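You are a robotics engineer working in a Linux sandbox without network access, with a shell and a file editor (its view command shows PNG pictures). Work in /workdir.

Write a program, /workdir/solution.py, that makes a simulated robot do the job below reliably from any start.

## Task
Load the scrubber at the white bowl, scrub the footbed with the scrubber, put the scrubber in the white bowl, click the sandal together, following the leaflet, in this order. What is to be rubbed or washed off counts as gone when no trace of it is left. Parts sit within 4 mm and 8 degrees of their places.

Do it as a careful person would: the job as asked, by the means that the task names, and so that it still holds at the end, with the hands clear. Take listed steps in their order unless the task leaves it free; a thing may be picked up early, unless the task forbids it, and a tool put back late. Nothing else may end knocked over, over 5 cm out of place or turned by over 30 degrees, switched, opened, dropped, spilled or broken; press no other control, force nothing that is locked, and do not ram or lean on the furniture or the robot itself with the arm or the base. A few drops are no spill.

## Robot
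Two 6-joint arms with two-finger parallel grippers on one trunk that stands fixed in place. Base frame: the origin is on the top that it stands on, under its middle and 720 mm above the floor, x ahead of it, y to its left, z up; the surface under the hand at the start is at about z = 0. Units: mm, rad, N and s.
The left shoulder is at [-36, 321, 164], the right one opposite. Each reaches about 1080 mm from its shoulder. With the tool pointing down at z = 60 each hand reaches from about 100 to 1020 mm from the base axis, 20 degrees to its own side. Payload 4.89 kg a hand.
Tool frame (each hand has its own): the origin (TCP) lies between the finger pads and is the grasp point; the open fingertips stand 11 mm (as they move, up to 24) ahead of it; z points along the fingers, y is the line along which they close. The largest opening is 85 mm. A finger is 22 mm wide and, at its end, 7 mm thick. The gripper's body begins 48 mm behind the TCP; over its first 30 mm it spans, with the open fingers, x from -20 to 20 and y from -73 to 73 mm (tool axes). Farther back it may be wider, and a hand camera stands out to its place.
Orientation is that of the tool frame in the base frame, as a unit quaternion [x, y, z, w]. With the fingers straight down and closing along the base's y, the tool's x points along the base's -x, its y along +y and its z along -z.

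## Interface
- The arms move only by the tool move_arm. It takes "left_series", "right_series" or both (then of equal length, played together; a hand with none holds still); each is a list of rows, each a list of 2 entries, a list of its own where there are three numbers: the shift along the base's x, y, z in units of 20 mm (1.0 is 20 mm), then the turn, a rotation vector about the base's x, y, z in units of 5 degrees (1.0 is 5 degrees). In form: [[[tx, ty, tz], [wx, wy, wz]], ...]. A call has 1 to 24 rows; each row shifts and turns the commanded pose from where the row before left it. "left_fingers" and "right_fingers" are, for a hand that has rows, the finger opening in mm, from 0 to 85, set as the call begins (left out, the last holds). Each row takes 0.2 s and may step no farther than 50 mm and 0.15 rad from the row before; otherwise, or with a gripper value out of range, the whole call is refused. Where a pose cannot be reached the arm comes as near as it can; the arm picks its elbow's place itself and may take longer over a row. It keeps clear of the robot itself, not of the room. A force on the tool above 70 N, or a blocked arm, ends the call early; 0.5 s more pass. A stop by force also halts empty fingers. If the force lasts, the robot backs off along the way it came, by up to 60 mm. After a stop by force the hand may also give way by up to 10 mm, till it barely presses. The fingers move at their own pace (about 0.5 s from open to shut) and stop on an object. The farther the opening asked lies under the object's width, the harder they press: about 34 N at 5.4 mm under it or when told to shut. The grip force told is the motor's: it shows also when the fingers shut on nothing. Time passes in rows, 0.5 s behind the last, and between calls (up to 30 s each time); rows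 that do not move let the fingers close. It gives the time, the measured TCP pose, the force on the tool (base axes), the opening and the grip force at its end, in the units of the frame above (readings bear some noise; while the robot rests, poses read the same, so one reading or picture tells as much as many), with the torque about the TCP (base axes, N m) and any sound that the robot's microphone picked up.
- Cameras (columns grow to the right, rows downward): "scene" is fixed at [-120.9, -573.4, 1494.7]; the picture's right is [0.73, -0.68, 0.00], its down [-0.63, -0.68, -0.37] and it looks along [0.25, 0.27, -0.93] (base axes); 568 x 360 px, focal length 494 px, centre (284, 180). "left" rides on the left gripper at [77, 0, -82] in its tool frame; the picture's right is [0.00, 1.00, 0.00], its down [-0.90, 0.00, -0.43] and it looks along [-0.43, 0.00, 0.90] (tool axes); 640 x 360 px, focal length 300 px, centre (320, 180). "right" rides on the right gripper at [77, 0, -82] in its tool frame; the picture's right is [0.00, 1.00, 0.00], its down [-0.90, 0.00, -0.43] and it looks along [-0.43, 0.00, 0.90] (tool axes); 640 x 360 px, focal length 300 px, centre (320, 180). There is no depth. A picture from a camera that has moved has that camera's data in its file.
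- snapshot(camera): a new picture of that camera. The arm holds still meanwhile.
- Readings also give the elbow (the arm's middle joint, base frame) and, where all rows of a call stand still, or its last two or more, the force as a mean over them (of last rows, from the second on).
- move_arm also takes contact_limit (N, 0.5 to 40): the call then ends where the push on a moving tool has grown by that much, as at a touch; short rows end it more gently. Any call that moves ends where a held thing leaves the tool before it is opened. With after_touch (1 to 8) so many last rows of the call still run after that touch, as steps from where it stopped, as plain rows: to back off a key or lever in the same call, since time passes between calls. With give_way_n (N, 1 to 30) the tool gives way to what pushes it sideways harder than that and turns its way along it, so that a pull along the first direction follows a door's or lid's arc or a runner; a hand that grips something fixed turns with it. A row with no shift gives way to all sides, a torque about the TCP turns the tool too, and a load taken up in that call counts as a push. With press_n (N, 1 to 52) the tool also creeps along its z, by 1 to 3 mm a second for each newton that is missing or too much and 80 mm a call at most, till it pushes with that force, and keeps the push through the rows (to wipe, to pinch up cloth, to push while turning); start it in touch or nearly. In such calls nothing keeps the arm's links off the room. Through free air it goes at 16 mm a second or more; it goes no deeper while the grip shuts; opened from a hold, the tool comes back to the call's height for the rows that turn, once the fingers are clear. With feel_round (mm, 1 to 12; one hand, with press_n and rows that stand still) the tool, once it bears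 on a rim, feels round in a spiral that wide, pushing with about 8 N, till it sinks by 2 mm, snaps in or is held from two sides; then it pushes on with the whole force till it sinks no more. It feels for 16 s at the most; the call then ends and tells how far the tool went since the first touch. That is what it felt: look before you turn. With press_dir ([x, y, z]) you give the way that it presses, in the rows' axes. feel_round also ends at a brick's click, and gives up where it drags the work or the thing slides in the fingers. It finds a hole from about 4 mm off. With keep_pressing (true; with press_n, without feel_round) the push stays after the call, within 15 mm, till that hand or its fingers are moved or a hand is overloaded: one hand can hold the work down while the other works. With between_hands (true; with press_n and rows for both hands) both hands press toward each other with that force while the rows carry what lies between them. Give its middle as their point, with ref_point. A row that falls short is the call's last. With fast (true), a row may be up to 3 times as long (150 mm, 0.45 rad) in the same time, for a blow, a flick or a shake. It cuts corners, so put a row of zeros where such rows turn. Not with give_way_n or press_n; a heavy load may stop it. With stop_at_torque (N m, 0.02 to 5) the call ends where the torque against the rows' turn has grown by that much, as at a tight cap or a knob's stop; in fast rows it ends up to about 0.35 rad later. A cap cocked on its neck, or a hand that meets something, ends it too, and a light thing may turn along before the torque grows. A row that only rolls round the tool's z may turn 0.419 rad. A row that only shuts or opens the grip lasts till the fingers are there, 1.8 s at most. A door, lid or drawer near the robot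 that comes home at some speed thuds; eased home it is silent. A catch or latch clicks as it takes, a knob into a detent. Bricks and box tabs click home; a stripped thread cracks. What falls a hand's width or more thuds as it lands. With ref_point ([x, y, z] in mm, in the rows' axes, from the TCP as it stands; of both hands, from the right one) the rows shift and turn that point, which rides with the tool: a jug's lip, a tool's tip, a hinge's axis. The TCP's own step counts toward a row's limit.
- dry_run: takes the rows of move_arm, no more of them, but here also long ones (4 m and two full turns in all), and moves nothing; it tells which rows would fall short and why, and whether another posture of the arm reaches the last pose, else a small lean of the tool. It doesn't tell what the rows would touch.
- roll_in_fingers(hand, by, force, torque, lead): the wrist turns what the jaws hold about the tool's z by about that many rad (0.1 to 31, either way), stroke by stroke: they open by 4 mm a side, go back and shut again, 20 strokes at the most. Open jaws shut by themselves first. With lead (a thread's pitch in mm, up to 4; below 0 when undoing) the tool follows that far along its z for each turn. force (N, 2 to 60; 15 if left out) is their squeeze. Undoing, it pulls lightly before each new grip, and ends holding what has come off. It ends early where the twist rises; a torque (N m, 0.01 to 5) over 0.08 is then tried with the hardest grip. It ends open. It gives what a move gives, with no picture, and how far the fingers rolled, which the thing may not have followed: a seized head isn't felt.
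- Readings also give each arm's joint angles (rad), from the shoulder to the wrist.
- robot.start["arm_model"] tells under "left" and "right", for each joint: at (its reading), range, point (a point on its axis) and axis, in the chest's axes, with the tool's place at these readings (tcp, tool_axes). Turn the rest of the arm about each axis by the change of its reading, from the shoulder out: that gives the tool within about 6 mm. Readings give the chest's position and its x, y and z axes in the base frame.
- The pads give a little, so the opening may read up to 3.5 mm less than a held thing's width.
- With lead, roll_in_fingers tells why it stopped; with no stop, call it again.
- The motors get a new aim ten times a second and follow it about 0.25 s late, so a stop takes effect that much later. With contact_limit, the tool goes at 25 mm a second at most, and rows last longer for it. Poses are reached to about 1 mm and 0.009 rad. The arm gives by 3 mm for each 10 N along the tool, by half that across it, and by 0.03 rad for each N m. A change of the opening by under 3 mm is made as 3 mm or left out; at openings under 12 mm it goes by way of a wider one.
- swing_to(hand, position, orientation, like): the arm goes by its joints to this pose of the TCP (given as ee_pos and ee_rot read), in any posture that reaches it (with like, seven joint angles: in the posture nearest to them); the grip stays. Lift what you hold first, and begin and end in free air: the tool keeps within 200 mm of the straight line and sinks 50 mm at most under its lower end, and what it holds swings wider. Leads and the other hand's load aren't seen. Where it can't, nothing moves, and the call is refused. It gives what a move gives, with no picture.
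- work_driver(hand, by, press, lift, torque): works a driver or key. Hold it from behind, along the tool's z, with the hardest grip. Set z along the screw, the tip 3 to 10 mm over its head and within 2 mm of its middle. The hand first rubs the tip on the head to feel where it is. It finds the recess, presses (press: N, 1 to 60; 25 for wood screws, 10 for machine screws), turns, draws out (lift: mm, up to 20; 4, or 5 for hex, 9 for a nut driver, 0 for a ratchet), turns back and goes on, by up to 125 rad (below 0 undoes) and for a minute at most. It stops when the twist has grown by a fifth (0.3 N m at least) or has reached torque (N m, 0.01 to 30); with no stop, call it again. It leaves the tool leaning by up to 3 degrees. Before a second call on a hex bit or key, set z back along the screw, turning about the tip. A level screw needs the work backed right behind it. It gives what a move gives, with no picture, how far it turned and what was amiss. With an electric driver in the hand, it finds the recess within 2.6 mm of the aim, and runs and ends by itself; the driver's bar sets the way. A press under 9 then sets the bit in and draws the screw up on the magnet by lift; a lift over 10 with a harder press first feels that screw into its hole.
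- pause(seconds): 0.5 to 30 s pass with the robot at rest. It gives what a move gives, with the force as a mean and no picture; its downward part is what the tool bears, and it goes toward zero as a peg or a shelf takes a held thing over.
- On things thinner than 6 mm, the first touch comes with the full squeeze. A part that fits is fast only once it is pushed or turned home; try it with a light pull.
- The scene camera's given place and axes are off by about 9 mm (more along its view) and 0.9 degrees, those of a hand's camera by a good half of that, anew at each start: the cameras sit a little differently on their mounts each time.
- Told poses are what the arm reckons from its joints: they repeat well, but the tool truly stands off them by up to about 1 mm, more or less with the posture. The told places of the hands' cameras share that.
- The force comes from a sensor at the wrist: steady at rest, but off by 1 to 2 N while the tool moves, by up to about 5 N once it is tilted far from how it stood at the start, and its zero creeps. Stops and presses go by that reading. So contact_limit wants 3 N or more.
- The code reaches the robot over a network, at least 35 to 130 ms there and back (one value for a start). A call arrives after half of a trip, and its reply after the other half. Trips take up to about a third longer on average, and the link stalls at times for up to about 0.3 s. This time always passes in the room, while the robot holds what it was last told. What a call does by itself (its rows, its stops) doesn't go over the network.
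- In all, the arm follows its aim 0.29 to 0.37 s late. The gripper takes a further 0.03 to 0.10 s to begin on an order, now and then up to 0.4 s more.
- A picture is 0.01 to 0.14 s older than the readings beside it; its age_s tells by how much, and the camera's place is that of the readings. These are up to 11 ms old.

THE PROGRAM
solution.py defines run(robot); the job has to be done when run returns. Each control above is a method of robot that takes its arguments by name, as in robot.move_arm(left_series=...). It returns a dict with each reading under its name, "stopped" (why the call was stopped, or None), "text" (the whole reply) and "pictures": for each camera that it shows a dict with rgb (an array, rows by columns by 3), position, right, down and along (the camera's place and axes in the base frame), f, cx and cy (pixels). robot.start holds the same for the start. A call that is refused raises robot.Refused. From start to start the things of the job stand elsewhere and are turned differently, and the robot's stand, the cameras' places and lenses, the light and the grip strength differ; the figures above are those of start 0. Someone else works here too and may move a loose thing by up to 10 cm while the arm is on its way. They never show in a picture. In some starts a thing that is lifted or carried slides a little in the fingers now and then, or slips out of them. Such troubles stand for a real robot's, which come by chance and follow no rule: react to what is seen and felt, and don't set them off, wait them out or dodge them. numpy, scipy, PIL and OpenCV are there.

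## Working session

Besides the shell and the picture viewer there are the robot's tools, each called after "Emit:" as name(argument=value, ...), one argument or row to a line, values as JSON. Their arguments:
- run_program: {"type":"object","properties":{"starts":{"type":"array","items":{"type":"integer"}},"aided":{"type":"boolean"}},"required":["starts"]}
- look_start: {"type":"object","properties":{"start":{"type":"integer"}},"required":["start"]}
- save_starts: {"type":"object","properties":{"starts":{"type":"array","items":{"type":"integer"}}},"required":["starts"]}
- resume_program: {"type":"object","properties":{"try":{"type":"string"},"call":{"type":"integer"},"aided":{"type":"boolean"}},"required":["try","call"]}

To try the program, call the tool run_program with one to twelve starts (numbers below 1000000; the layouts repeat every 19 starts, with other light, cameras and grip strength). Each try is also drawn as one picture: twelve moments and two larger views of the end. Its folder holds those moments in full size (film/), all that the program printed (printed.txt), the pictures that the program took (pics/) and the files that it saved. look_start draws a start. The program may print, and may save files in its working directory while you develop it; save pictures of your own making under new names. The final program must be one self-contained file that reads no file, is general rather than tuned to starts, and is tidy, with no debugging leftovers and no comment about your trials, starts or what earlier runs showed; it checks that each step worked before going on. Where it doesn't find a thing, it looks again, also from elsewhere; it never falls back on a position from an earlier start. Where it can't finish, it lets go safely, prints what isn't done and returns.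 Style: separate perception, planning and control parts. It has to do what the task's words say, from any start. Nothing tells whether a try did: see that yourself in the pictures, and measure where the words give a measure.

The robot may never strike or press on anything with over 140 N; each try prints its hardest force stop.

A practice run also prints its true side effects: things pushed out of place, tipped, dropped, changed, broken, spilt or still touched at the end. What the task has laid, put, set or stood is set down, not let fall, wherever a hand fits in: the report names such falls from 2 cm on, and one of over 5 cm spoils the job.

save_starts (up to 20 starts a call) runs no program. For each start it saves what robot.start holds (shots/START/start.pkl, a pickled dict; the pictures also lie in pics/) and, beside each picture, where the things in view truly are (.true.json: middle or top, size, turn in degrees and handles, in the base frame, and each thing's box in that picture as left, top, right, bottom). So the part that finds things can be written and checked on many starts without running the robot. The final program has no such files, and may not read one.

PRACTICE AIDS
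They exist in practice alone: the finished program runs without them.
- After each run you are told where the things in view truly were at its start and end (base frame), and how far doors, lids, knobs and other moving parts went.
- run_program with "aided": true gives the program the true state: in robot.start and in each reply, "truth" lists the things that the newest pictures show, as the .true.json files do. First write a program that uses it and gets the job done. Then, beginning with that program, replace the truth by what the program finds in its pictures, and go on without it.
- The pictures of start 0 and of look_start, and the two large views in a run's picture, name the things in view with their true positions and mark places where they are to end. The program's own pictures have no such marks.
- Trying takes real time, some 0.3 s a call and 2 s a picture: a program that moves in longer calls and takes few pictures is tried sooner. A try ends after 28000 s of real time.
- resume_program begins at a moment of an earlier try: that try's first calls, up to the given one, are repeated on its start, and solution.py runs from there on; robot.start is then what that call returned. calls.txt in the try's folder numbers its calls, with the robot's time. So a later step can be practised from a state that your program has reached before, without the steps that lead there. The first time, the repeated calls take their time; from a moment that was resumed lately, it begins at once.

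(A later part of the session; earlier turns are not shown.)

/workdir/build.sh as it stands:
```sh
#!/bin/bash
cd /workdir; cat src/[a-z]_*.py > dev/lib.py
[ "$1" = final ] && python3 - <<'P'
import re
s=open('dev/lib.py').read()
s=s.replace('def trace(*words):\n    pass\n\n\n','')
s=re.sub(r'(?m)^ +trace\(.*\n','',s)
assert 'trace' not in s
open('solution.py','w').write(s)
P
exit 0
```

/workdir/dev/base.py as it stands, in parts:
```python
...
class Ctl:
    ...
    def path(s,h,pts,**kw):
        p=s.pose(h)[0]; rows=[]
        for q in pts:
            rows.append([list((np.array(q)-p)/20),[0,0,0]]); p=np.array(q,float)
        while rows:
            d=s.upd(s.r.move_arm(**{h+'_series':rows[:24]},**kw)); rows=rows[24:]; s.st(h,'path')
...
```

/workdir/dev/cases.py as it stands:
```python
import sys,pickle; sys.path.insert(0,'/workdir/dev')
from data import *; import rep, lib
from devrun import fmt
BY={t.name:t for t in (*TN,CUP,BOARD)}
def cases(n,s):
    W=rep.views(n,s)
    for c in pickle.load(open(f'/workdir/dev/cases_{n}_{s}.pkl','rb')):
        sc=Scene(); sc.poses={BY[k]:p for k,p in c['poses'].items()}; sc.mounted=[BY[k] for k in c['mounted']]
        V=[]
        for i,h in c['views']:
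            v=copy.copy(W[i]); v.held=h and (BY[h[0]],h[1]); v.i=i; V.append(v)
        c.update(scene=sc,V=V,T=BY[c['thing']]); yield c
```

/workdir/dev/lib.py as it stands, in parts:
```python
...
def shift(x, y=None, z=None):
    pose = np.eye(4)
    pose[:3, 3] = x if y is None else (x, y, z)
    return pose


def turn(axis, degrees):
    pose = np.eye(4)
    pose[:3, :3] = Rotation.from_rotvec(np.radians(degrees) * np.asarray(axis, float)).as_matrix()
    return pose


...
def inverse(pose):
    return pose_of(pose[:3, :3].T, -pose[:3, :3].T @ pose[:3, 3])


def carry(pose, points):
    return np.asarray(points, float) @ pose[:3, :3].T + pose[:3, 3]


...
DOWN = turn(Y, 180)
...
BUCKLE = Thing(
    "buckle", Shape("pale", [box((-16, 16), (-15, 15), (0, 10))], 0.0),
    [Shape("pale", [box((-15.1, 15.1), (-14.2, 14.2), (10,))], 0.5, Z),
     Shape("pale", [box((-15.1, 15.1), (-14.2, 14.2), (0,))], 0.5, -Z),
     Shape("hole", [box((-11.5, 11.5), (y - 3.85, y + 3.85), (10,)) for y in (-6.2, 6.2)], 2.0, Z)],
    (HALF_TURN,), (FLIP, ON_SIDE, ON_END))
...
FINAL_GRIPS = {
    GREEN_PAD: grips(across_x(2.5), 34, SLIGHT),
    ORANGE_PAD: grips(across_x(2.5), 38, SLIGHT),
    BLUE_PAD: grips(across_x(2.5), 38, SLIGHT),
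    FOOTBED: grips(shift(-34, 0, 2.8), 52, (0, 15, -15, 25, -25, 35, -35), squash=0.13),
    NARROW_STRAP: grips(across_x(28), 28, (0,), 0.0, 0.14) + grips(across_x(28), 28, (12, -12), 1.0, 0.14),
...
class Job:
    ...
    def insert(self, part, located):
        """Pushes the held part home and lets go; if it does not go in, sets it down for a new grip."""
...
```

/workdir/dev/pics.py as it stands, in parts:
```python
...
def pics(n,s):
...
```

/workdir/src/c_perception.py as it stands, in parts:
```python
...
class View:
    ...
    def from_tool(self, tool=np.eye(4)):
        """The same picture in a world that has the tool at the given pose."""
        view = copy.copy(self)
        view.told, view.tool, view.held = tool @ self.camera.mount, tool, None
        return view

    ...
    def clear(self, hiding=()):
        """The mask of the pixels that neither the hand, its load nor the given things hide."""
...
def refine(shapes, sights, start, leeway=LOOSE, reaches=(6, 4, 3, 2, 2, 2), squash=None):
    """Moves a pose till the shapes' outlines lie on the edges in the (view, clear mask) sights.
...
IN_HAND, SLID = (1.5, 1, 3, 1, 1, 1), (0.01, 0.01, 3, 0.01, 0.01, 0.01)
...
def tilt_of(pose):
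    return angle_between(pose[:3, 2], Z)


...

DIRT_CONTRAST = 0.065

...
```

```bash
cd /workdir && sed -n 1460,1946p solution.py
```

```text
    def attempt(self, step, tries=8):
        for count in range(tries):
            try:
                if count:
                    self.back_off()
                return step()
            except Setback as setback:
                print("Setback:", setback)
                if isinstance(setback, Dropped):
                    self.scene.lose(setback.thing, setback.pose)
        raise Unfinished("a step keeps failing")

    def finish(self):
        """Sets down whatever is still held and takes the hands away."""
        for side, arm in self.arms.items():
            for step in (self.put_aside, self.lower_and_let_go):
                if arm.load:
                    with contextlib.suppress(Unfinished):
                        self.attempt(lambda: (self.use(side), arm.load and step()), 2)
        with contextlib.suppress(Unfinished):
            self.attempt(self.park, 2)

    # --- Moving about -----------------------------------------------------------------

    def park(self):
        self.travel(at_height(self.arm.pose, max(self.arm.pose[2, 3], 260)))
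        self.travel(PARKED[self.arm.side], FULL_OPENING)

    def use(self, side):
        """Parks the other arm, so that this one has the table to itself."""
        if self.arm.side != side:
            self.park()
            self.arm = self.arms[side]

    def travel(self, end, fingers=None):
        """Goes to the pose above all that stands on the table; empty fingers are set on the way."""
        arm, scene = self.arm, self.scene
        load, fingers = (carry(arm.in_hand, arm.load.skin[::3]), None) if arm.load else (None, fingers)
        if max(gap(arm.pose, end)) < 1 and (fingers is None or abs(fingers - arm.opening) < 2):
            return
        obstacles = np.vstack([scene.obstacles(arm.load), [(0, 0, 50)]])
        opening = max(arm.opening, fingers or 0)
        try:
            arm.move(route(arm.reach, arm.pose, end, opening, obstacles, load), fingers)
        except OutOfReach:
            arm.move(route(arm.reach, arm.pose, end, opening, obstacles, load, 330.0))

    def back_off(self):
        arm = self.arm
        if arm.pose[2, 3] < 160:
            arm.call(straight(arm.pose, arm.reach.within(raised(arm.pose, 50)), 15.0))

    # --- Looking ----------------------------------------------------------------------

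    def look_round(self, side):
        self.use(side)
        views = []
        for spot, distance, yaw, slant in SURVEY[side]:
            self.travel(viewpoint((*spot, 10), distance, yaw, slant), FULL_OPENING)
            views.append(self.arm.look())
        return views

    def look_at(self, spot, distance, count):
        """Pictures of a spot from different sides."""
        arm, views = self.arm, []
        ends = viewpoints(arm.reach, spot, distance, self.scene.obstacles(arm.load), 130.0 if arm.load else 0.0)
        for end in filter(arm.can_reach, ends):
            self.travel(end, FULL_OPENING)
            views.append(arm.look())
            if len(views) == count:
                break
        return views

    def survey(self):
        scene, views, spots = self.scene, {}, []
        for side in ("right", "left"):
            views[side] = self.look_round(side)
            spots.append(calibrate(self.arm.camera, views[side]))
        scene.clutter = standing_clutter(np.vstack(spots))
        scene.find(CUP, views["right"], ((200, 480), (-720, -200)))
        for thing in (SOLE, FOOTBED, *PADS, *STRAPS, BUCKLE, BOWL, SCRUBBER):
            scene.find(thing, views["left" if thing in (BOWL, SCRUBBER) else "right"])
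        lying = self.known(FOOTBED)
        scene.poses[BOARD] = shift(*lying[:2, 3], 0) @ turn(Z, bearing(lying[:3, 0])) @ BOARD_IN_FOOTBED
        loose = scene.obstacles(CUP, BOARD)[len(scene.clutter):]
        scene.clutter = scene.clutter[KDTree(loose).query(scene.clutter)[0] > 12]

    def known(self, thing):
        if thing not in self.scene.poses:
            self.look_for(thing)
        return self.scene.poses[thing]

    def look_for(self, thing):
        """Finds a thing that is not where it was: first near that place, then on the whole table."""
        arm, scene = self.arm, self.scene
        last = scene.poses.get(thing, scene.fallen.get(thing))
        if last is not None:
            spot = carry(last, thing.middle) * (1, 1, 0)
            views = self.look_at(spot, 330, 4)
            if views and scene.find(thing, views, area_around(spot)):
                scene.review([part for part in scene.loose_parts_near(thing, 130) if part is not arm.load], views)
                return
        for side in [arm.side] + [side for side in self.arms if side != arm.side]:
            if not self.arms[side].load and scene.find(thing, self.look_round(side)):
                self.use(arm.side)
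                return
        self.use(arm.side)
        raise Setback(f"the {thing.name} is not to be seen")

    def confirm(self, thing, views, leeway=RESTING, support=0.5):
        """Corrects a thing's pose, searching for it if need be; tells whether it was still about there."""
        believed = self.scene.poses[thing]
        if not self.scene.follow(thing, views, leeway, support):
            self.look_for(thing)
        away, turned = misfit(thing, self.scene.poses[thing], believed)
        if away > 6 or turned > 8:
            print(f"The {thing.name} is not where it was.")
        return away <= 6 and turned <= 8

    def look_with_load(self):
        """Takes a picture and corrects from it how the load sits in the hand."""
        arm = self.arm
        view = arm.look()
        fit = fit_in_hand(arm.load, view, arm.in_hand, arm.grip.squash)
        if is_clear(fit, 0.45):
            arm.in_hand = fit.pose
            view.held = arm.load, arm.in_hand
        return view

    # --- Taking and putting -----------------------------------------------------------

    def choose(self, thing, options, goals, sides, there):
        """The best transfer that an arm can carry out, or None."""
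        for side in sides:
            arm, answers = self.arms[side], {}
            found = transfers(arm.reach, thing, self.scene.poses[thing], options, goals,
                              self.scene.obstacles(thing), there)
            found.sort(key=lambda transfer: self.failures_at(transfer.pose @ transfer.grip.tool))
            if found:
                self.use(side)
            for transfer in found[:40]:
                for tool in (transfer.pose @ transfer.grip.tool, transfer.goal @ transfer.grip.tool):
                    key = tool.round(1).tobytes()
                    if key not in answers:
                        answers[key] = arm.can_reach(tool)
                    if not answers[key]:
                        break
                else:
                    return transfer
        return None

    def failures_at(self, tool):
        return sum(far < 8 and turned < 10 for far, turned in (gap(tool, failed) for failed in self.failed_grips))

    def take(self, thing, transfer):
        """Takes the thing; returns False if it turns out to have been moved."""
        arm, scene, grip = self.arm, self.scene, transfer.grip
        hover, opening = shift(APPROACH * transfer.approach) @ transfer.pose @ grip.tool, grip.opening
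        self.travel(hover, opening)
        if not self.confirm(thing, [arm.look()]):
            return False
        self.travel(hover, opening)
        pose = min(variants(thing, scene.poses[thing]), key=lambda variant: gap(variant, transfer.pose)[1])
        tool = pose @ grip.tool
        arm.line(shift(45 * transfer.approach) @ tool)
        if not arm.feel(tool @ shift(0, 0, grip.plunge)) or (inverse(tool) @ arm.pose)[2, 3] > -2:
            arm.set_fingers(grip.width - SQUEEZE)
        if arm.squeeze < LEAST_HOLD or arm.opening > grip.width + 3:
            self.failed_grips.append(tool)
            arm.set_fingers(opening)
            arm.line(hover, 20.0)
            self.look_for(thing)
            raise Setback(f"the fingers did not close on the {thing.name}")
        arm.hold(thing, grip, pose)
        arm.move([raised(arm.pose, height) for height in (3, 8, 16, 28, 45)])
        self.look_with_load()
        return True

    def fetch(self, thing, plan_goals, sides, prepare=None):
        """Ends with the thing in a hand that can bring it to a goal; lays it ready first if need be.

        Returns whether the thing was taken anew; prepare is then called beforehand with the tool's goal.
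        """
        for side, arm in self.arms.items():
            if arm.load:
                self.use(side)
                if arm.load is thing and arm.grip in FINAL_GRIPS[thing] and arm.swivel() < 15:
                    return False
                self.put_aside()
        for _ in range(5):
            self.known(thing)
            goals, there = plan_goals()
            transfer = self.choose(thing, FINAL_GRIPS[thing], goals, sides, there)
            if transfer is None:
                self.lay_ready(thing, sides)
                continue
            if prepare:
                prepare(transfer.goal @ transfer.grip.tool)
            if self.take(thing, transfer):
                return True
        raise Setback(f"the {thing.name} could not be taken")

    def places_for(self, thing, rests):
        """Goals at which a thing can wait for a better grip."""
        scene = self.scene
        if thing is SCRUBBER:
            home = shift(*self.scrubber_home[:2], 0)
            return [(0.0, home @ turn(Z, yaw) @ rest) for yaw in range(0, 360, 15) for rest in rests]
        return free_places(thing, scene.poses[BOARD], scene.obstacles(thing), rests)

    def lay_ready(self, thing, sides):
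        """Brings a thing that lies badly to a free place, upright or else on its side, or clears a neighbour away."""
        scene = self.scene
        choices = [(thing, thing.rests[:1])]
        if tilt_of(scene.poses[thing]) > 45:
            choices.append((thing, [rest for rest in thing.rests if abs(rest[2, 2]) < 0.5]))
        choices += [(part, part.rests[:1]) for part in scene.loose_parts_near(thing, 80) if part is not FOOTBED]
        for moved, rests in choices:
            goals, there = self.places_for(moved, rests), scene.obstacles(moved)
            transfer = self.choose(moved, HELPING_GRIPS[moved], goals, sides, there)
            if transfer:
                if self.take(moved, transfer):
                    self.set_down(transfer.goal)
                return
        self.look_for(thing)
        raise Setback(f"there is no way to take the {thing.name}")

    def put_aside(self):
        """Sets the load down on a free place."""
        arm, thing = self.arm, self.arm.load
        obstacles, ranked = self.scene.obstacles(thing), []
        for cost, goal in self.places_for(thing, thing.rests[:1]):
            ranked.append((cost + arm.reach.strain(goal @ inverse(arm.in_hand)), goal))
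        for cost, goal in sorted(ranked, key=lambda entry: entry[0])[:60]:
            tool = goal @ inverse(arm.in_hand)
            if cost < NO_WAY and clearance(arm.reach, tool, arm.grip.release, obstacles) > 0 and arm.can_reach(tool):
                return self.set_down(goal)
        return self.lower_and_let_go()

    def lower_and_let_go(self):
        arm, thing = self.arm, self.arm.load
        arm.feel(at_height(arm.pose, 10), 3.0)
        arm.let_go()
        self.scene.lose(thing, arm.pose @ arm.in_hand)
        arm.line(raised(arm.pose, 60), 15.0)

    def set_down(self, goal, margin=14):
        """Lowers the load to the goal, feeling its way over the last part, and lets go."""
        arm, thing = self.arm, self.arm.load
        self.travel(raised(goal, margin + 16) @ inverse(arm.in_hand))
        self.look_with_load()
        tool = goal @ inverse(arm.in_hand)
        arm.line(raised(tool, margin))
        arm.feel(raised(tool, -8), 3.0)
        if arm.pose[2, 3] > tool[2, 3] + 9:
            raise Setback(f"the {thing.name} met something on its way down")
        self.scene.place(thing, at_height(arm.pose @ arm.in_hand, goal[2, 3]))
        arm.let_go()
        arm.move([arm.pose @ shift(0, 0, -far) for far in (5, 12, 22, 35, 50, 65)])

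    # --- Scrubbing --------------------------------------------------------------------

    def upright_tools(self, place):
        """The tool poses that hold the scrubber upright at a place, the easiest first."""
        arm, obstacles = self.arm, self.scene.obstacles(SCRUBBER)
        tools = [shift(place) @ turn(Z, yaw) @ inverse(arm.in_hand) for yaw in range(0, 360, 15)]
        costs = [arm.reach.strain(tool) + gap(tool, arm.pose)[1] / 200 for tool in tools]
        return [tools[k] for k in np.argsort(costs)
                if costs[k] < NO_WAY and clearance(arm.reach, tools[k], arm.grip.release, obstacles) > 0.3]

    def over_bowl(self):
        """Brings the scrubber over the bowl; returns the pose at which it stands on the bowl's floor."""
        arm, scene = self.arm, self.scene
        for _ in range(3):
            floor = np.r_[self.known(BOWL)[:2, 3], BOWL_FLOOR]
            tool = next(filter(arm.can_reach, self.upright_tools(floor)), None)
            if tool is None:
                self.put_aside()
                break
            goal = tool @ arm.in_hand
            self.travel(stood_back(tool, 35, 85))
            if self.confirm(BOWL, [self.look_with_load()], (4, 4, 0.1, 0.02, 0.02, 0.02)):
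                return pose_of(goal, np.r_[scene.poses[BOWL][:2, 3], BOWL_FLOOR])
        raise Setback("the scrubber could not be brought to the bowl")

    def load_scrubber(self):
        arm = self.arm
        tool = self.over_bowl() @ inverse(arm.in_hand)
        self.travel(raised(tool, 72))
        arm.feel(raised(tool, -6), 3.0)
        if arm.pose[2, 3] > tool[2, 3] + 9:
            raise Setback("the scrubber did not reach the bottom of the bowl")
        soaking, dripping = [arm.pose] * 6, [raised(tool, 45)] * 6
        rising, leaving = straight(arm.pose, dripping[0], 10.0), straight(dripping[0], raised(tool, 75), 15.0)
        arm.move(soaking + rising + dripping + leaving)

    def scrubbing_goals(self):
        """Upright scrubber poses at the footbed's far end, the better the more its strokes follow the jaws."""
        footbed = self.known(FOOTBED)
        ends = carry(footbed, [(x, 0, FOOTBED_TOP) for x in (-SCRUB_END, SCRUB_END)])
        far = max(ends, key=lambda end: np.linalg.norm(end - self.arms["left"].reach.base))
        level = pose_of(turn(Z, bearing(footbed[:3, 0])), far)
        goals = [(abs(off) / 20, level @ turn(Z, yaw + off)) for yaw in (0, 180) for off in (0, 10, -10, 20, -20)]
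        return goals, self.scene.obstacles(SCRUBBER)

    def scrub(self, start, end):
        """One pass of crosswise strokes along the footbed."""
        arm, scene = self.arm, self.scene
        goals = self.scrubbing_goals()[0]
        goals.sort(key=lambda goal: goal[0] + arm.reach.strain(goal[1] @ arm.grip.tool))
        goal = next((goal for _, goal in goals if arm.can_reach(goal @ arm.grip.tool)), None)
        if goal is None:
            self.put_aside()
            raise Setback("the footbed is out of reach with this grip")

        def tool_at(point):
            return pose_of(goal, carry(scene.poses[FOOTBED], point)) @ inverse(arm.in_hand)

        points = strokes(start, end)
        self.travel(stood_back(tool_at((0, 0, FOOTBED_TOP)), 70, 100))
        if not self.confirm(FOOTBED, [self.look_with_load()], (4, 4, 0.3, 0.1, 0.1, 3)):
            raise Setback("the footbed was moved")
        first = tool_at(points[0])
        self.travel(raised(first, 14))
        if not arm.feel(raised(first, -10), 3.0):
            raise Setback("the scrubber did not touch the footbed")
        for k in range(0, len(points), 24):
            arm.move([at_height(tool_at(point), arm.pose[2, 3]) for point in points[k:k + 24]],
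                     press_n=5, press_dir=[0, 0, -1])
        arm.line(raised(arm.pose, 40), 15.0)
        self.look_with_load()

    def looks_clean(self):
        """Whether pictures from two sides show the whole footbed and no dirt on it."""
        self.use("right")
        views = self.look_at(carry(self.known(FOOTBED), (0, 0, FOOTBED_TOP)), 230, 2)
        self.confirm(FOOTBED, views)
        spots, seen = dirt_spots(views, self.scene.poses[FOOTBED])
        return len(spots) < 4 and seen > 0.95

    def clean(self):
        """Loads the scrubber and scrubs, two times at least, till the pictures show no dirt."""
        if self.scrubber_home is None:
            self.scrubber_home = self.known(SCRUBBER)[:3, 3] * (1, 1, 0)
        while self.passes < LEAST_PASSES or not self.looks_clean():
            if self.passes == MOST_PASSES:
                self.doubts.append("get the last marks off the footbed")
                return
            self.fetch(SCRUBBER, self.scrubbing_goals, ["left"])
            self.load_scrubber()
            way = (-1) ** self.passes
            self.scrub(-way * SCRUB_END, way * SCRUB_END)
            self.passes += 1

    def put_scrubber_away(self):
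        def goals():
            floor = shift(*self.known(BOWL)[:2, 3], BOWL_FLOOR)
            return [(0.0, floor @ turn(Z, yaw)) for yaw in range(0, 360, 15)], self.scene.obstacles(SCRUBBER)

        def is_in_bowl():
            self.use("left")
            views = self.look_at(self.known(BOWL)[:3, 3], 330, 1)
            return any(shows_in_bowl(view, self.scene.poses[BOWL]) for view in views)

        if not self.arms["left"].load and is_in_bowl():
            return
        self.fetch(SCRUBBER, goals, ["left"])
        self.set_down(self.over_bowl(), 66)
        if not is_in_bowl():
            self.scene.lose(SCRUBBER, self.scene.poses[SCRUBBER])
            raise Setback("the scrubber does not show in the bowl")

    # --- Assembly ---------------------------------------------------------------------

    def seats(self, part):
        seat = self.known(SOLE) @ SEATS[part][0]
        return [seat @ alike for alike in part.alike if alike[2, 2] > 0]

    def mount(self, part):
        scene = self.scene

        def goals():
            seats, there = self.seats(part), scene.obstacles(part)
            return [(0.0, seat) for seat in seats], there[np.linalg.norm(there - seats[0][:3, 3], axis=1) > 75]

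        if part is NARROW_STRAP and not self.arm.load and tilt_of(self.known(WIDE_STRAP)) > 45:
            self.lay_ready(WIDE_STRAP, ["right", "left"])
        if self.arm.load or FITTINGS[part].clicks or not self.is_home(part, self.known(part)):
            sides = ["left", "right"] if part is FOOTBED else ["right", "left"]
            self.insert(part, self.fetch(part, goals, sides, self.locate_sole))
        self.check_seat(part)

    def seat_tool(self, part):
        """The tool pose that has the held part in its seat."""
        arm = self.arm
        tools = [seat @ inverse(arm.in_hand) for seat in self.seats(part)]
        return min(tools, key=lambda tool: arm.reach.strain(tool) + gap(tool, arm.pose)[1] / 100)

    def locate_sole(self, tool):
        """Locates the sole from both sides of a tool pose over it, where the arm's errors are much the same."""
        views = []
        for along in (55, -55):
            self.travel(shift(along * unit(tool[:3, 1] * (1, 1, 0))) @ raised(tool, 65), FULL_OPENING)
            views.append(self.look_with_load() if self.arm.load else self.arm.look())
        if not self.confirm(SOLE, views, FLAT, 0.42):
            raise Setback("the sole was moved")

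    def line_up(self, part):
        """Brings the held part just above its seat and checks that the sole is still there."""
        self.travel(raised(self.seat_tool(part), FITTINGS[part].depth + 16))
        view = self.look_with_load() if part in (*PADS, BUCKLE) else self.arm.look()
        if not self.confirm(SOLE, [view], UNMOVED, 0.32):
            raise Setback("the sole was moved")

    def insert(self, part, located):
        """Pushes the held part home and lets go; if it does not go in, sets it down for a new grip."""
        arm, scene, fitting = self.arm, self.scene, FITTINGS[part]
        for again in (False, True) if arm.can_reach(self.seat_tool(part)) else ():
            if again or not located:
                self.locate_sole(self.seat_tool(part))
            self.line_up(part)
            tool = shift(scene.poses[SOLE][:3, :2] @ next(self.probes[part])) @ self.seat_tool(part)
            self.travel(raised(tool, fitting.depth + 16))
            arm.line(raised(tool, fitting.depth + 12), 5.0)
            arm.snapped = False
            arm.feel(raised(tool, -6))
            reached = arm.press(fitting.push)
            if arm.snapped or (not fitting.clicks and reached[2, 3] < tool[2, 3] + 0.6 * fitting.depth):
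                scene.place(part, tool @ arm.in_hand)
                arm.let_go()
                arm.move([raised(arm.pose, height) for height in (5, 12, 22, 45, 75)])
                return
            arm.line(raised(tool, fitting.depth + 16), 6.0)
        if part is FOOTBED:
            self.lower_and_let_go()
        else:
            self.put_aside()
        raise Setback(f"the {part.name} did not go home")

    def is_home(self, part, pose, slack=1.0):
        """Whether the pose is within 4 mm and 8 degrees of the part's seat, times the slack."""
        away, turned = misfit(part, pose, self.seats(part)[0])
        return away < 4 * slack and turned < 8 * slack

    def sits(self, part, views, slack=1.0):
        """Whether the views show the part in its seat."""
        return self.scene.follow(part, views, support=0.3) and self.is_home(part, self.scene.poses[part], slack)

    def look_at_sandal(self):
        """Pictures of the sandal from three sides, taken anew if it has been moved."""
        for _ in range(2):
            views = self.look_at(carry(self.known(SOLE), (0, 0, SOLE_TOP)), 260, 3)
            if self.confirm(SOLE, views, FLAT, 0.42):
                break
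        return views

    def check_seat(self, part):
        """Looks whether the part sits in its seat now that the hand has let go, and again if in doubt."""
        scene, views = self.scene, [self.arm.look()]
        scene.follow(SOLE, views, FLAT)
        if not self.sits(part, views):
            views = self.look_at_sandal()
            scene.place(part, min(self.seats(part), key=lambda seat: gap(seat, scene.poses[part])[1]))
            if not self.sits(part, views, 2.0 if FITTINGS[part].clicks else 1.0):
                scene.lose(part, scene.poses[part])
                raise Setback(f"the {part.name} does not sit in its seat")
        scene.mounted.append(part)

    def inspect(self):
        """A last look at the sandal, with the hands clear of it."""
        views = self.look_at_sandal()
        self.doubts += [f"seat the {part.name}" for part in (FOOTBED, *STRAPS, BUCKLE) if not self.sits(part, views)]


def run(robot):
    job = Job(robot)
    steps = job.steps()
    try:
        while steps:
            job.attempt(steps[0][1])
            print("Done:", steps.pop(0)[0])
    except Exception as error:
        print("Giving up:", repr(error))
    job.finish()
    undone = job.doubts + [name for name, _ in steps]
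    print("Not done: " + "; ".join(undone) if undone else "The job is done.")
```

```bash
cd /workdir && cat dev/pics.py && cat dev/ed.py && ls dev && ls runs | tail -5 && ls runs/031* | head -20
```

```text
"""views from the pictures of an unaided try"""
import sys,glob,json,os,pickle; sys.path.insert(0,'/workdir/dev')
from cases import *
def pics(n,s):
    d=f'/workdir/runs/{n:03d}_start{s}/pics/'; W=[]; cams={}
    for f in sorted(glob.glob(d+'*.json')):
        h=f[:-5].split('_')[-1]
        if h not in('left','right') or f.endswith('.true.json'): continue
        p=json.load(open(f)); p['rgb']=cv2.imread(f[:-4]+'png')[...,::-1].copy()
        if h not in cams: cams[h]=Camera(told_pose(p)@inverse(MOUNT),p); continue
        v=View(cams[h],p,85.); v.hand=h; v.call=int(os.path.basename(f)[:3]); W.append(v)
    for h in cams: cams[h].spots=calibrate(cams[h],[w for w in W if w.hand==h][:7])
    return W
def P(x,y,z,a,b,c): return pose_of(Rotation.from_euler('xyz',(a,b,c),degrees=True).as_matrix(),(x,y,z))
st,_=rep.load(22,132)
R={s:Reach(np.add(st['chest position'],st['arm_model'][s]['point'][0]),1 if s=='left' else -1) for s in('left','right')}
def surveyed(W):
    sc=Scene(); sc.clutter=standing_clutter(np.vstack([W[0].camera.spots,W[7].camera.spots]))
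    sc.find(CUP,W[:7],((200,480),(-720,-200)))
    for t in (SOLE,FOOTBED,*PADS,*STRAPS,BUCKLE): sc.find(t,W[:7])
    lying=sc.poses[FOOTBED]; sc.poses[BOARD]=shift(*lying[:2,3],0)@turn(Z,bearing(lying[:3,0]))@BOARD_IN_FOOTBED
    loose=sc.obstacles(CUP,BOARD)[len(sc.clutter):]; sc.clutter=sc.clutter[KDTree(loose).query(sc.clutter)[0]>12]
    return sc
def helping(sc,thing,rests=None):
    t=time.time(); goals=free_places(thing,sc.poses[BOARD],sc.obstacles(thing),rests or thing.rests[:1])
    f=transfers(R['right'],thing,sc.poses[thing],HELPING_GRIPS[thing],goals,sc.obstacles(thing),sc.obstacles(thing))
    print(thing.name,len(goals),len(f),round(time.time()-t,1),[(round(x.cost,1),round(x.grip.width),fmt(x.pose@x.grip.tool),fmt(x.goal@x.grip.tool)) for x in f[:1]])
def sub(p,a,b):
    p={'G':'src/a_geometry.py','M':'src/b_models.py','P':'src/c_perception.py','L':'src/d_planning.py','C':'src/e_control.py','J':'src/f_job.py'}.get(p,p)
    s=open(p).read(); assert s.count(a)==1,(p,a,s.count(a)); open(p,'w').write(s.replace(a,b))
def between(p,a,b,new):
    """replaces from the start of a up to (not including) b"""
    p={'G':'src/a_geometry.py','M':'src/b_models.py','P':'src/c_perception.py','L':'src/d_planning.py','C':'src/e_control.py','J':'src/f_job.py'}.get(p,p)
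    s=open(p).read(); assert s.count(a)==1,(p,a,s.count(a)); i=s.index(a); j=s.index(b,i+1) if b else len(s); open(p,'w').write(s[:i]+new+s[j:])
__pycache__
ba.py
base.py
cal.pkl
cal_0.pkl
cal_1.pkl
cal_16_3.pkl
cal_16_4.pkl
cal_18_5.pkl
cal_19_1.pkl
cal_19_15.pkl
cal_19_2.pkl
cal_19_4.pkl
cal_19_7.pkl
cal_19_9.pkl
cal_2.pkl
cal_20_101.pkl
cal_20_102.pkl
cal_20_103.pkl
cal_20_104.pkl
cal_20_105.pkl
cal_20_106.pkl
cal_21_107.pkl
cal_21_108.pkl
cal_21_109.pkl
cal_21_110.pkl
cal_21_111.pkl
cal_21_112.pkl
cal_21_113.pkl
cal_21_114.pkl
cal_21_115.pkl
cal_21_116.pkl
cal_21_117.pkl
cal_21_118.pkl
cal_22_128.pkl
cal_22_130.pkl
cal_22_131.pkl
cal_22_132.pkl
cal_23_126.pkl
cal_23_128.pkl
cal_27_126.pkl
cal_3.pkl
cal_4.pkl
cal_5.pkl
cal_6.pkl
cal_7.pkl
cal_8.pkl
cal_9.pkl
cases.py
cases_20_101.pkl
cases_20_102.pkl
cases_20_103.pkl
cases_20_104.pkl
cases_20_105.pkl
cases_20_106.pkl
cases_21_107.pkl
cases_21_108.pkl
cases_21_109.pkl
cases_21_110.pkl
cases_21_111.pkl
cases_21_112.pkl
cases_21_113.pkl
cases_21_114.pkl
cases_21_115.pkl
cases_21_116.pkl
cases_21_117.pkl
cases_21_118.pkl
cfg.py
collect.py
data.py
devrun.py
dirtcorr.py
dirtview.py
ed.py
geo.py
learn.py
lib.py
lib020.py
lib021.py
lib022.py
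lib023.py
lib024.py
lib025.py
lib026.py
lib027.py
lib029.py
mont.py
pics.py
poses_0.pkl
poses_1.pkl
poses_2.pkl
poses_3.pkl
poses_4.pkl
poses_5.pkl
poses_6.pkl
poses_7.pkl
poses_8.pkl
poses_9.pkl
queue
rep.py
replay.py
slides.py
sol028.py
sol031.py
stub.py
t1.py
t2.py
t3.py
t4.py
t5.py
t6.py
t7.py
t8.py
t9.py
verify.py
x1.py
031_start229
031_start230
031_start231
031_start232
031_start233
runs/031_start222:
calls.txt
film
film.png
pics
printed.txt
solution.py

runs/031_start223:
calls.txt
film
film.png
pics
printed.txt
solution.py

runs/031_start224:
calls.txt
film
film.png
```

```bash
cd /workdir && tail -45 runs/031_start223/calls.txt | cut -c1-200; ls runs/031_start223/pics | tail -24
```

```text
325 482.4 s snapshot
326 487.7 s dry_run
327 487.8 s dry_run
328 489.0 s move_arm
329 489.9 s move_arm
330 490.1 s snapshot
331 491.5 s move_arm
332 492.5 s move_arm
333 492.6 s snapshot
334 496.3 s move_arm
335 497.2 s move_arm
336 497.4 s snapshot
337 498.4 s move_arm
338 501.0 s move_arm
339 502.7 s move_arm
340 504.5 s move_arm
341 505.5 s move_arm
342 505.6 s snapshot
343 505.8 s dry_run
344 509.9 s move_arm
345 510.9 s move_arm
346 511.0 s snapshot
347 512.3 s move_arm
348 514.0 s move_arm
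349 516.0 s move_arm
350 517.4 s move_arm
351 518.4 s move_arm
352 520.1 s move_arm
353 521.9 s move_arm
354 522.9 s move_arm
355 523.0 s snapshot
356 523.2 s dry_run
357 525.1 s move_arm
358 526.1 s move_arm
359 526.2 s snapshot
360 526.4 s dry_run
361 529.2 s move_arm
362 530.1 s move_arm
363 530.3 s snapshot
364 530.4 s dry_run
365 535.0 s move_arm
366 536.0 s move_arm
367 536.1 s snapshot
368 537.6 s move_arm
369 541.0 s move_arm
353_right.json
353_right.png
357_right.json
357_right.png
367_right.json
367_right.png
372_right.json
372_right.png
375_right.json
375_right.png
379_right.json
379_right.png
385_right.json
385_right.png
389_right.json
389_right.png
398_right.json
398_right.png
403_right.json
403_right.png
407_right.json
407_right.png
411_right.json
411_right.png
```

```bash
cd /workdir && ./build.sh && cat > dev/x2.py <<'E'
import sys; sys.path.insert(0,'/workdir/dev')
from pics import *
from multiprocessing import Pool
def variant(thing, view, guess, rigid):
    tool = turn(Y, np.degrees(np.arctan2(guess[0, 2], -guess[2, 2])))
    own, start, shapes = view.from_tool(tool), tool @ guess, [thing.body] + thing.marks
    sights=[(own, own.clear())]
    fit = max((refine(shapes, sights, shift(0, 0, drop) @ start, IN_HAND, squash=None if rigid else 0.0) for drop in (0, 4)), key=lambda fit: fit.support)
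    return fit._replace(pose=inverse(tool) @ fit.pose)
def one(a):
    n,s=a
    W=pics(n,s); out=[]
    for v in W[-6:-4]:
        lean=tilt_of(v.tool@DOWN)
        row=[]
        for rigid in (0,1):
            best=None
            for g in FINAL_GRIPS[BUCKLE]:
                ih=inverse(g.tool)
                if tilt_of(v.tool@ih)>4: continue
                v.opening=g.width-1.5; v.cache={}
                f=variant(BUCKLE,v,ih,rigid)
                if best is None or f.support>best[0].support: best=f,ih,g.width
            if best is None: row.append('-'); continue
            f,ih,w=best
            row.append(f"w{w} d={np.round(carry(f.pose,BUCKLE.middle)-carry(ih,BUCKLE.middle),1)} sq={f.squash:.3f} sup={f.support:.2f}")
        out.append(f"{n} {s} {v.call} "+' | '.join(row))
    return '\n'.join(out)
if __name__=='__main__':
    jobs=[(31,s) for s in range(222,234)]+[(28,s) for s in range(210,222) if s!=216]
    with Pool(4) as p:
        for r in p.imap(one,jobs): print(r,flush=True)
E
nproc; timeout 550 python3 dev/x2.py
```

```text
2
31 222 423 w32 d=[-0.1  0.   0.9] sq=0.017 sup=0.77 | w32 d=[-1.1  0.   2.2] sq=0.000 sup=0.75
31 222 427 w32 d=[-0.7  0.   1.7] sq=0.010 sup=0.71 | w32 d=[-1.3 -0.   2.5] sq=0.000 sup=0.71
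31 223 385 w32 d=[-0.  -0.  -0.3] sq=0.008 sup=0.75 | w32 d=[-0.6 -0.   0.4] sq=0.000 sup=0.76
31 223 389 w32 d=[-0.1 -0.  -0.2] sq=0.005 sup=0.59 | w32 d=[-0.5  0.   0.2] sq=0.000 sup=0.59
31 224 453 w32 d=[-0.5 -0.1  0.4] sq=0.013 sup=0.69 | w32 d=[-1.2 -0.1  1.3] sq=0.000 sup=0.69
31 224 458 w32 d=[-0.4 -0.   0.2] sq=0.013 sup=0.67 | w32 d=[-1.2 -0.1  1.1] sq=0.000 sup=0.67
31 225 387 w32 d=[-0.1  0.   0.4] sq=0.008 sup=0.67 | w32 d=[-0.6  0.   1. ] sq=0.000 sup=0.67
31 225 391 w32 d=[-0.1  0.   0.4] sq=0.007 sup=0.66 | w32 d=[-0.6  0.   1. ] sq=0.000 sup=0.66
31 226 385 w32 d=[-0.2 -0.  -0.4] sq=0.013 sup=0.75 | w32 d=[-1.1 -0.1  0.5] sq=0.000 sup=0.77
31 226 389 w32 d=[-0.1 -0.  -0.5] sq=0.013 sup=0.71 | w32 d=[-1.  -0.1  0.5] sq=0.000 sup=0.72
31 227 385 w32 d=[ 0.4 -0.   0.2] sq=0.008 sup=0.72 | w32 d=[-0.2 -0.   0.8] sq=0.000 sup=0.72
31 227 389 w32 d=[-0.1 -0.   0.7] sq=0.004 sup=0.66 | w32 d=[-0.4 -0.   1. ] sq=0.000 sup=0.67
31 228 420 w32 d=[-0.  -0.  -0.6] sq=0.014 sup=0.81 | w32 d=[-0.9 -0.   0.5] sq=0.000 sup=0.78
31 228 424 w32 d=[-0.1 -0.  -0.5] sq=0.014 sup=0.77 | w32 d=[-0.9 -0.   0.5] sq=0.000 sup=0.75
31 229 426 w32 d=[-0.2 -0.1 -0.2] sq=0.007 sup=0.76 | w32 d=[-0.7 -0.1  0.3] sq=0.000 sup=0.76
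31 229 430 w32 d=[-0.3 -0.  -0.1] sq=0.005 sup=0.72 | w32 d=[-0.6 -0.   0.3] sq=0.000 sup=0.72
31 230 434 w32 d=[ 0.2 -0.  -0.2] sq=0.009 sup=0.79 | w32 d=[-0.3 -0.   0.5] sq=0.000 sup=0.79
31 230 438 w32 d=[-0.3  0.   0.4] sq=0.004 sup=0.63 | w32 d=[-0.4  0.   0.6] sq=0.000 sup=0.63
31 231 407 w32 d=[ 0.6 -0.1  0.3] sq=0.009 sup=0.74 | w32 d=[-0.1 -0.1  1.2] sq=0.000 sup=0.74
31 231 411 w32 d=[ 1.3 -0.   1.6] sq=0.017 sup=0.69 | w32 d=[ 0.2 -0.   2.9] sq=0.000 sup=0.68
31 232 521 w32 d=[-0.2  0.  -0.1] sq=0.009 sup=0.78 | w32 d=[-0.7  0.   0.6] sq=0.000 sup=0.78
31 232 525 w32 d=[-0.2 -0.  -0.1] sq=0.008 sup=0.75 | w32 d=[-0.7  0.   0.4] sq=0.000 sup=0.76
31 233 405 w32 d=[ 0.9 -0.  -0.5] sq=0.015 sup=0.92 | w32 d=[-0.   0.   0.6] sq=0.000 sup=0.91
31 233 409 w32 d=[ 0.7 -0.  -0.3] sq=0.013 sup=0.67 | w32 d=[-0.2  0.   0.8] sq=0.000 sup=0.66
28 210 402 w32 d=[-0.7  0.   0.6] sq=0.009 sup=0.74 | w32 d=[-1.3  0.   1.2] sq=0.000 sup=0.74
28 210 406 w32 d=[-0.7 -0.   0.5] sq=0.008 sup=0.73 | w32 d=[-1.2 -0.   1.1] sq=0.000 sup=0.73
28 211 446 w32 d=[ 0.9 -0.1 -0.2] sq=0.006 sup=0.78 | w32 d=[ 0.5 -0.1  0.3] sq=0.000 sup=0.78
28 211 450 w32 d=[ 0.6 -0.   0.1] sq=0.005 sup=0.67 | w32 d=[ 0.2 -0.   0.5] sq=0.000 sup=0.65
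28 212 432 w32 d=[ 0.7 -0.  -1.9] sq=0.010 sup=0.77 | w32 d=[ 0.1  0.  -1.2] sq=0.000 sup=0.76
28 212 436 w32 d=[ 0.8 -0.  -2. ] sq=0.010 sup=0.77 | w32 d=[ 0.1  0.  -1.2] sq=0.000 sup=0.75
28 213 539 w32 d=[0.3 0.  0. ] sq=0.008 sup=0.76 | w32 d=[-0.2  0.   0.6] sq=0.000 sup=0.76
28 213 543 w32 d=[0.3 0.  0. ] sq=0.005 sup=0.74 | w32 d=[-0.1  0.   0.5] sq=0.000 sup=0.74
28 214 536 w32 d=[-1.  -0.  -0.6] sq=0.007 sup=0.70 | w32 d=[-1.5 -0.  -0. ] sq=0.000 sup=0.71
28 214 540 w32 d=[-0.7  0.  -0.9] sq=0.010 sup=0.70 | w32 d=[-1.3  0.  -0.2] sq=0.000 sup=0.71
28 215 452 w30 d=[-1.2 -0.   1.4] sq=-0.022 sup=0.85 | w30 d=[ 0.1  0.  -0.2] sq=-0.000 sup=0.81
28 215 456 w30 d=[-0.8  0.   0.8] sq=-0.014 sup=0.84 | w30 d=[ 0.1  0.  -0.3] sq=-0.000 sup=0.83
28 217 429 w32 d=[ 0.5 -0.  -0.5] sq=0.011 sup=0.76 | w32 d=[-0.2 -0.   0.4] sq=0.000 sup=0.75
28 217 433 w32 d=[-0.1 -0.   0.2] sq=0.005 sup=0.62 | w32 d=[-0.4 -0.   0.6] sq=0.000 sup=0.62
28 218 388 w32 d=[-0.1  0.  -0.8] sq=0.012 sup=0.80 | w32 d=[-1.  0.  0.] sq=0.000 sup=0.80
28 218 392 w32 d=[ 0. -0. -1.] sq=0.013 sup=0.61 | w32 d=[-0.8  0.  -0.1] sq=0.000 sup=0.60
28 219 426 w32 d=[ 0.6  0.  -0.3] sq=0.005 sup=0.74 | w32 d=[0.2 0.  0.2] sq=0.000 sup=0.74
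28 219 430 w32 d=[0.2 0.  0.2] sq=0.001 sup=0.76 | w32 d=[0.1 0.  0.2] sq=0.000 sup=0.76
28 220 464 w32 d=[0.9 0.  3. ] sq=0.012 sup=0.90 | w32 d=[0.2 0.  3.9] sq=0.000 sup=0.88
28 220 469 w32 d=[0.9 0.  2.9] sq=0.013 sup=0.83 | w32 d=[0.  0.  4.1] sq=0.000 sup=0.81
28 221 387 w32 d=[ 0.1 -0.   0. ] sq=0.013 sup=0.77 | w32 d=[-0.7 -0.   1.1] sq=0.000 sup=0.77
28 221 391 w32 d=[-0.6 -0.   1. ] sq=0.007 sup=0.72 | w32 d=[-1.1  0.   1.6] sq=0.000 sup=0.70
```

```bash
cd /workdir && sed -i 's/^DIRT_CONTRAST = 0.065/DIRT_CONTRAST = 0.08/' src/c_perception.py && ./build.sh final && diff solution.py dev/sol031.py; cp solution.py dev/sol032.py
```

```text
925c925
< DIRT_CONTRAST = 0.08
---
> DIRT_CONTRAST = 0.065
```

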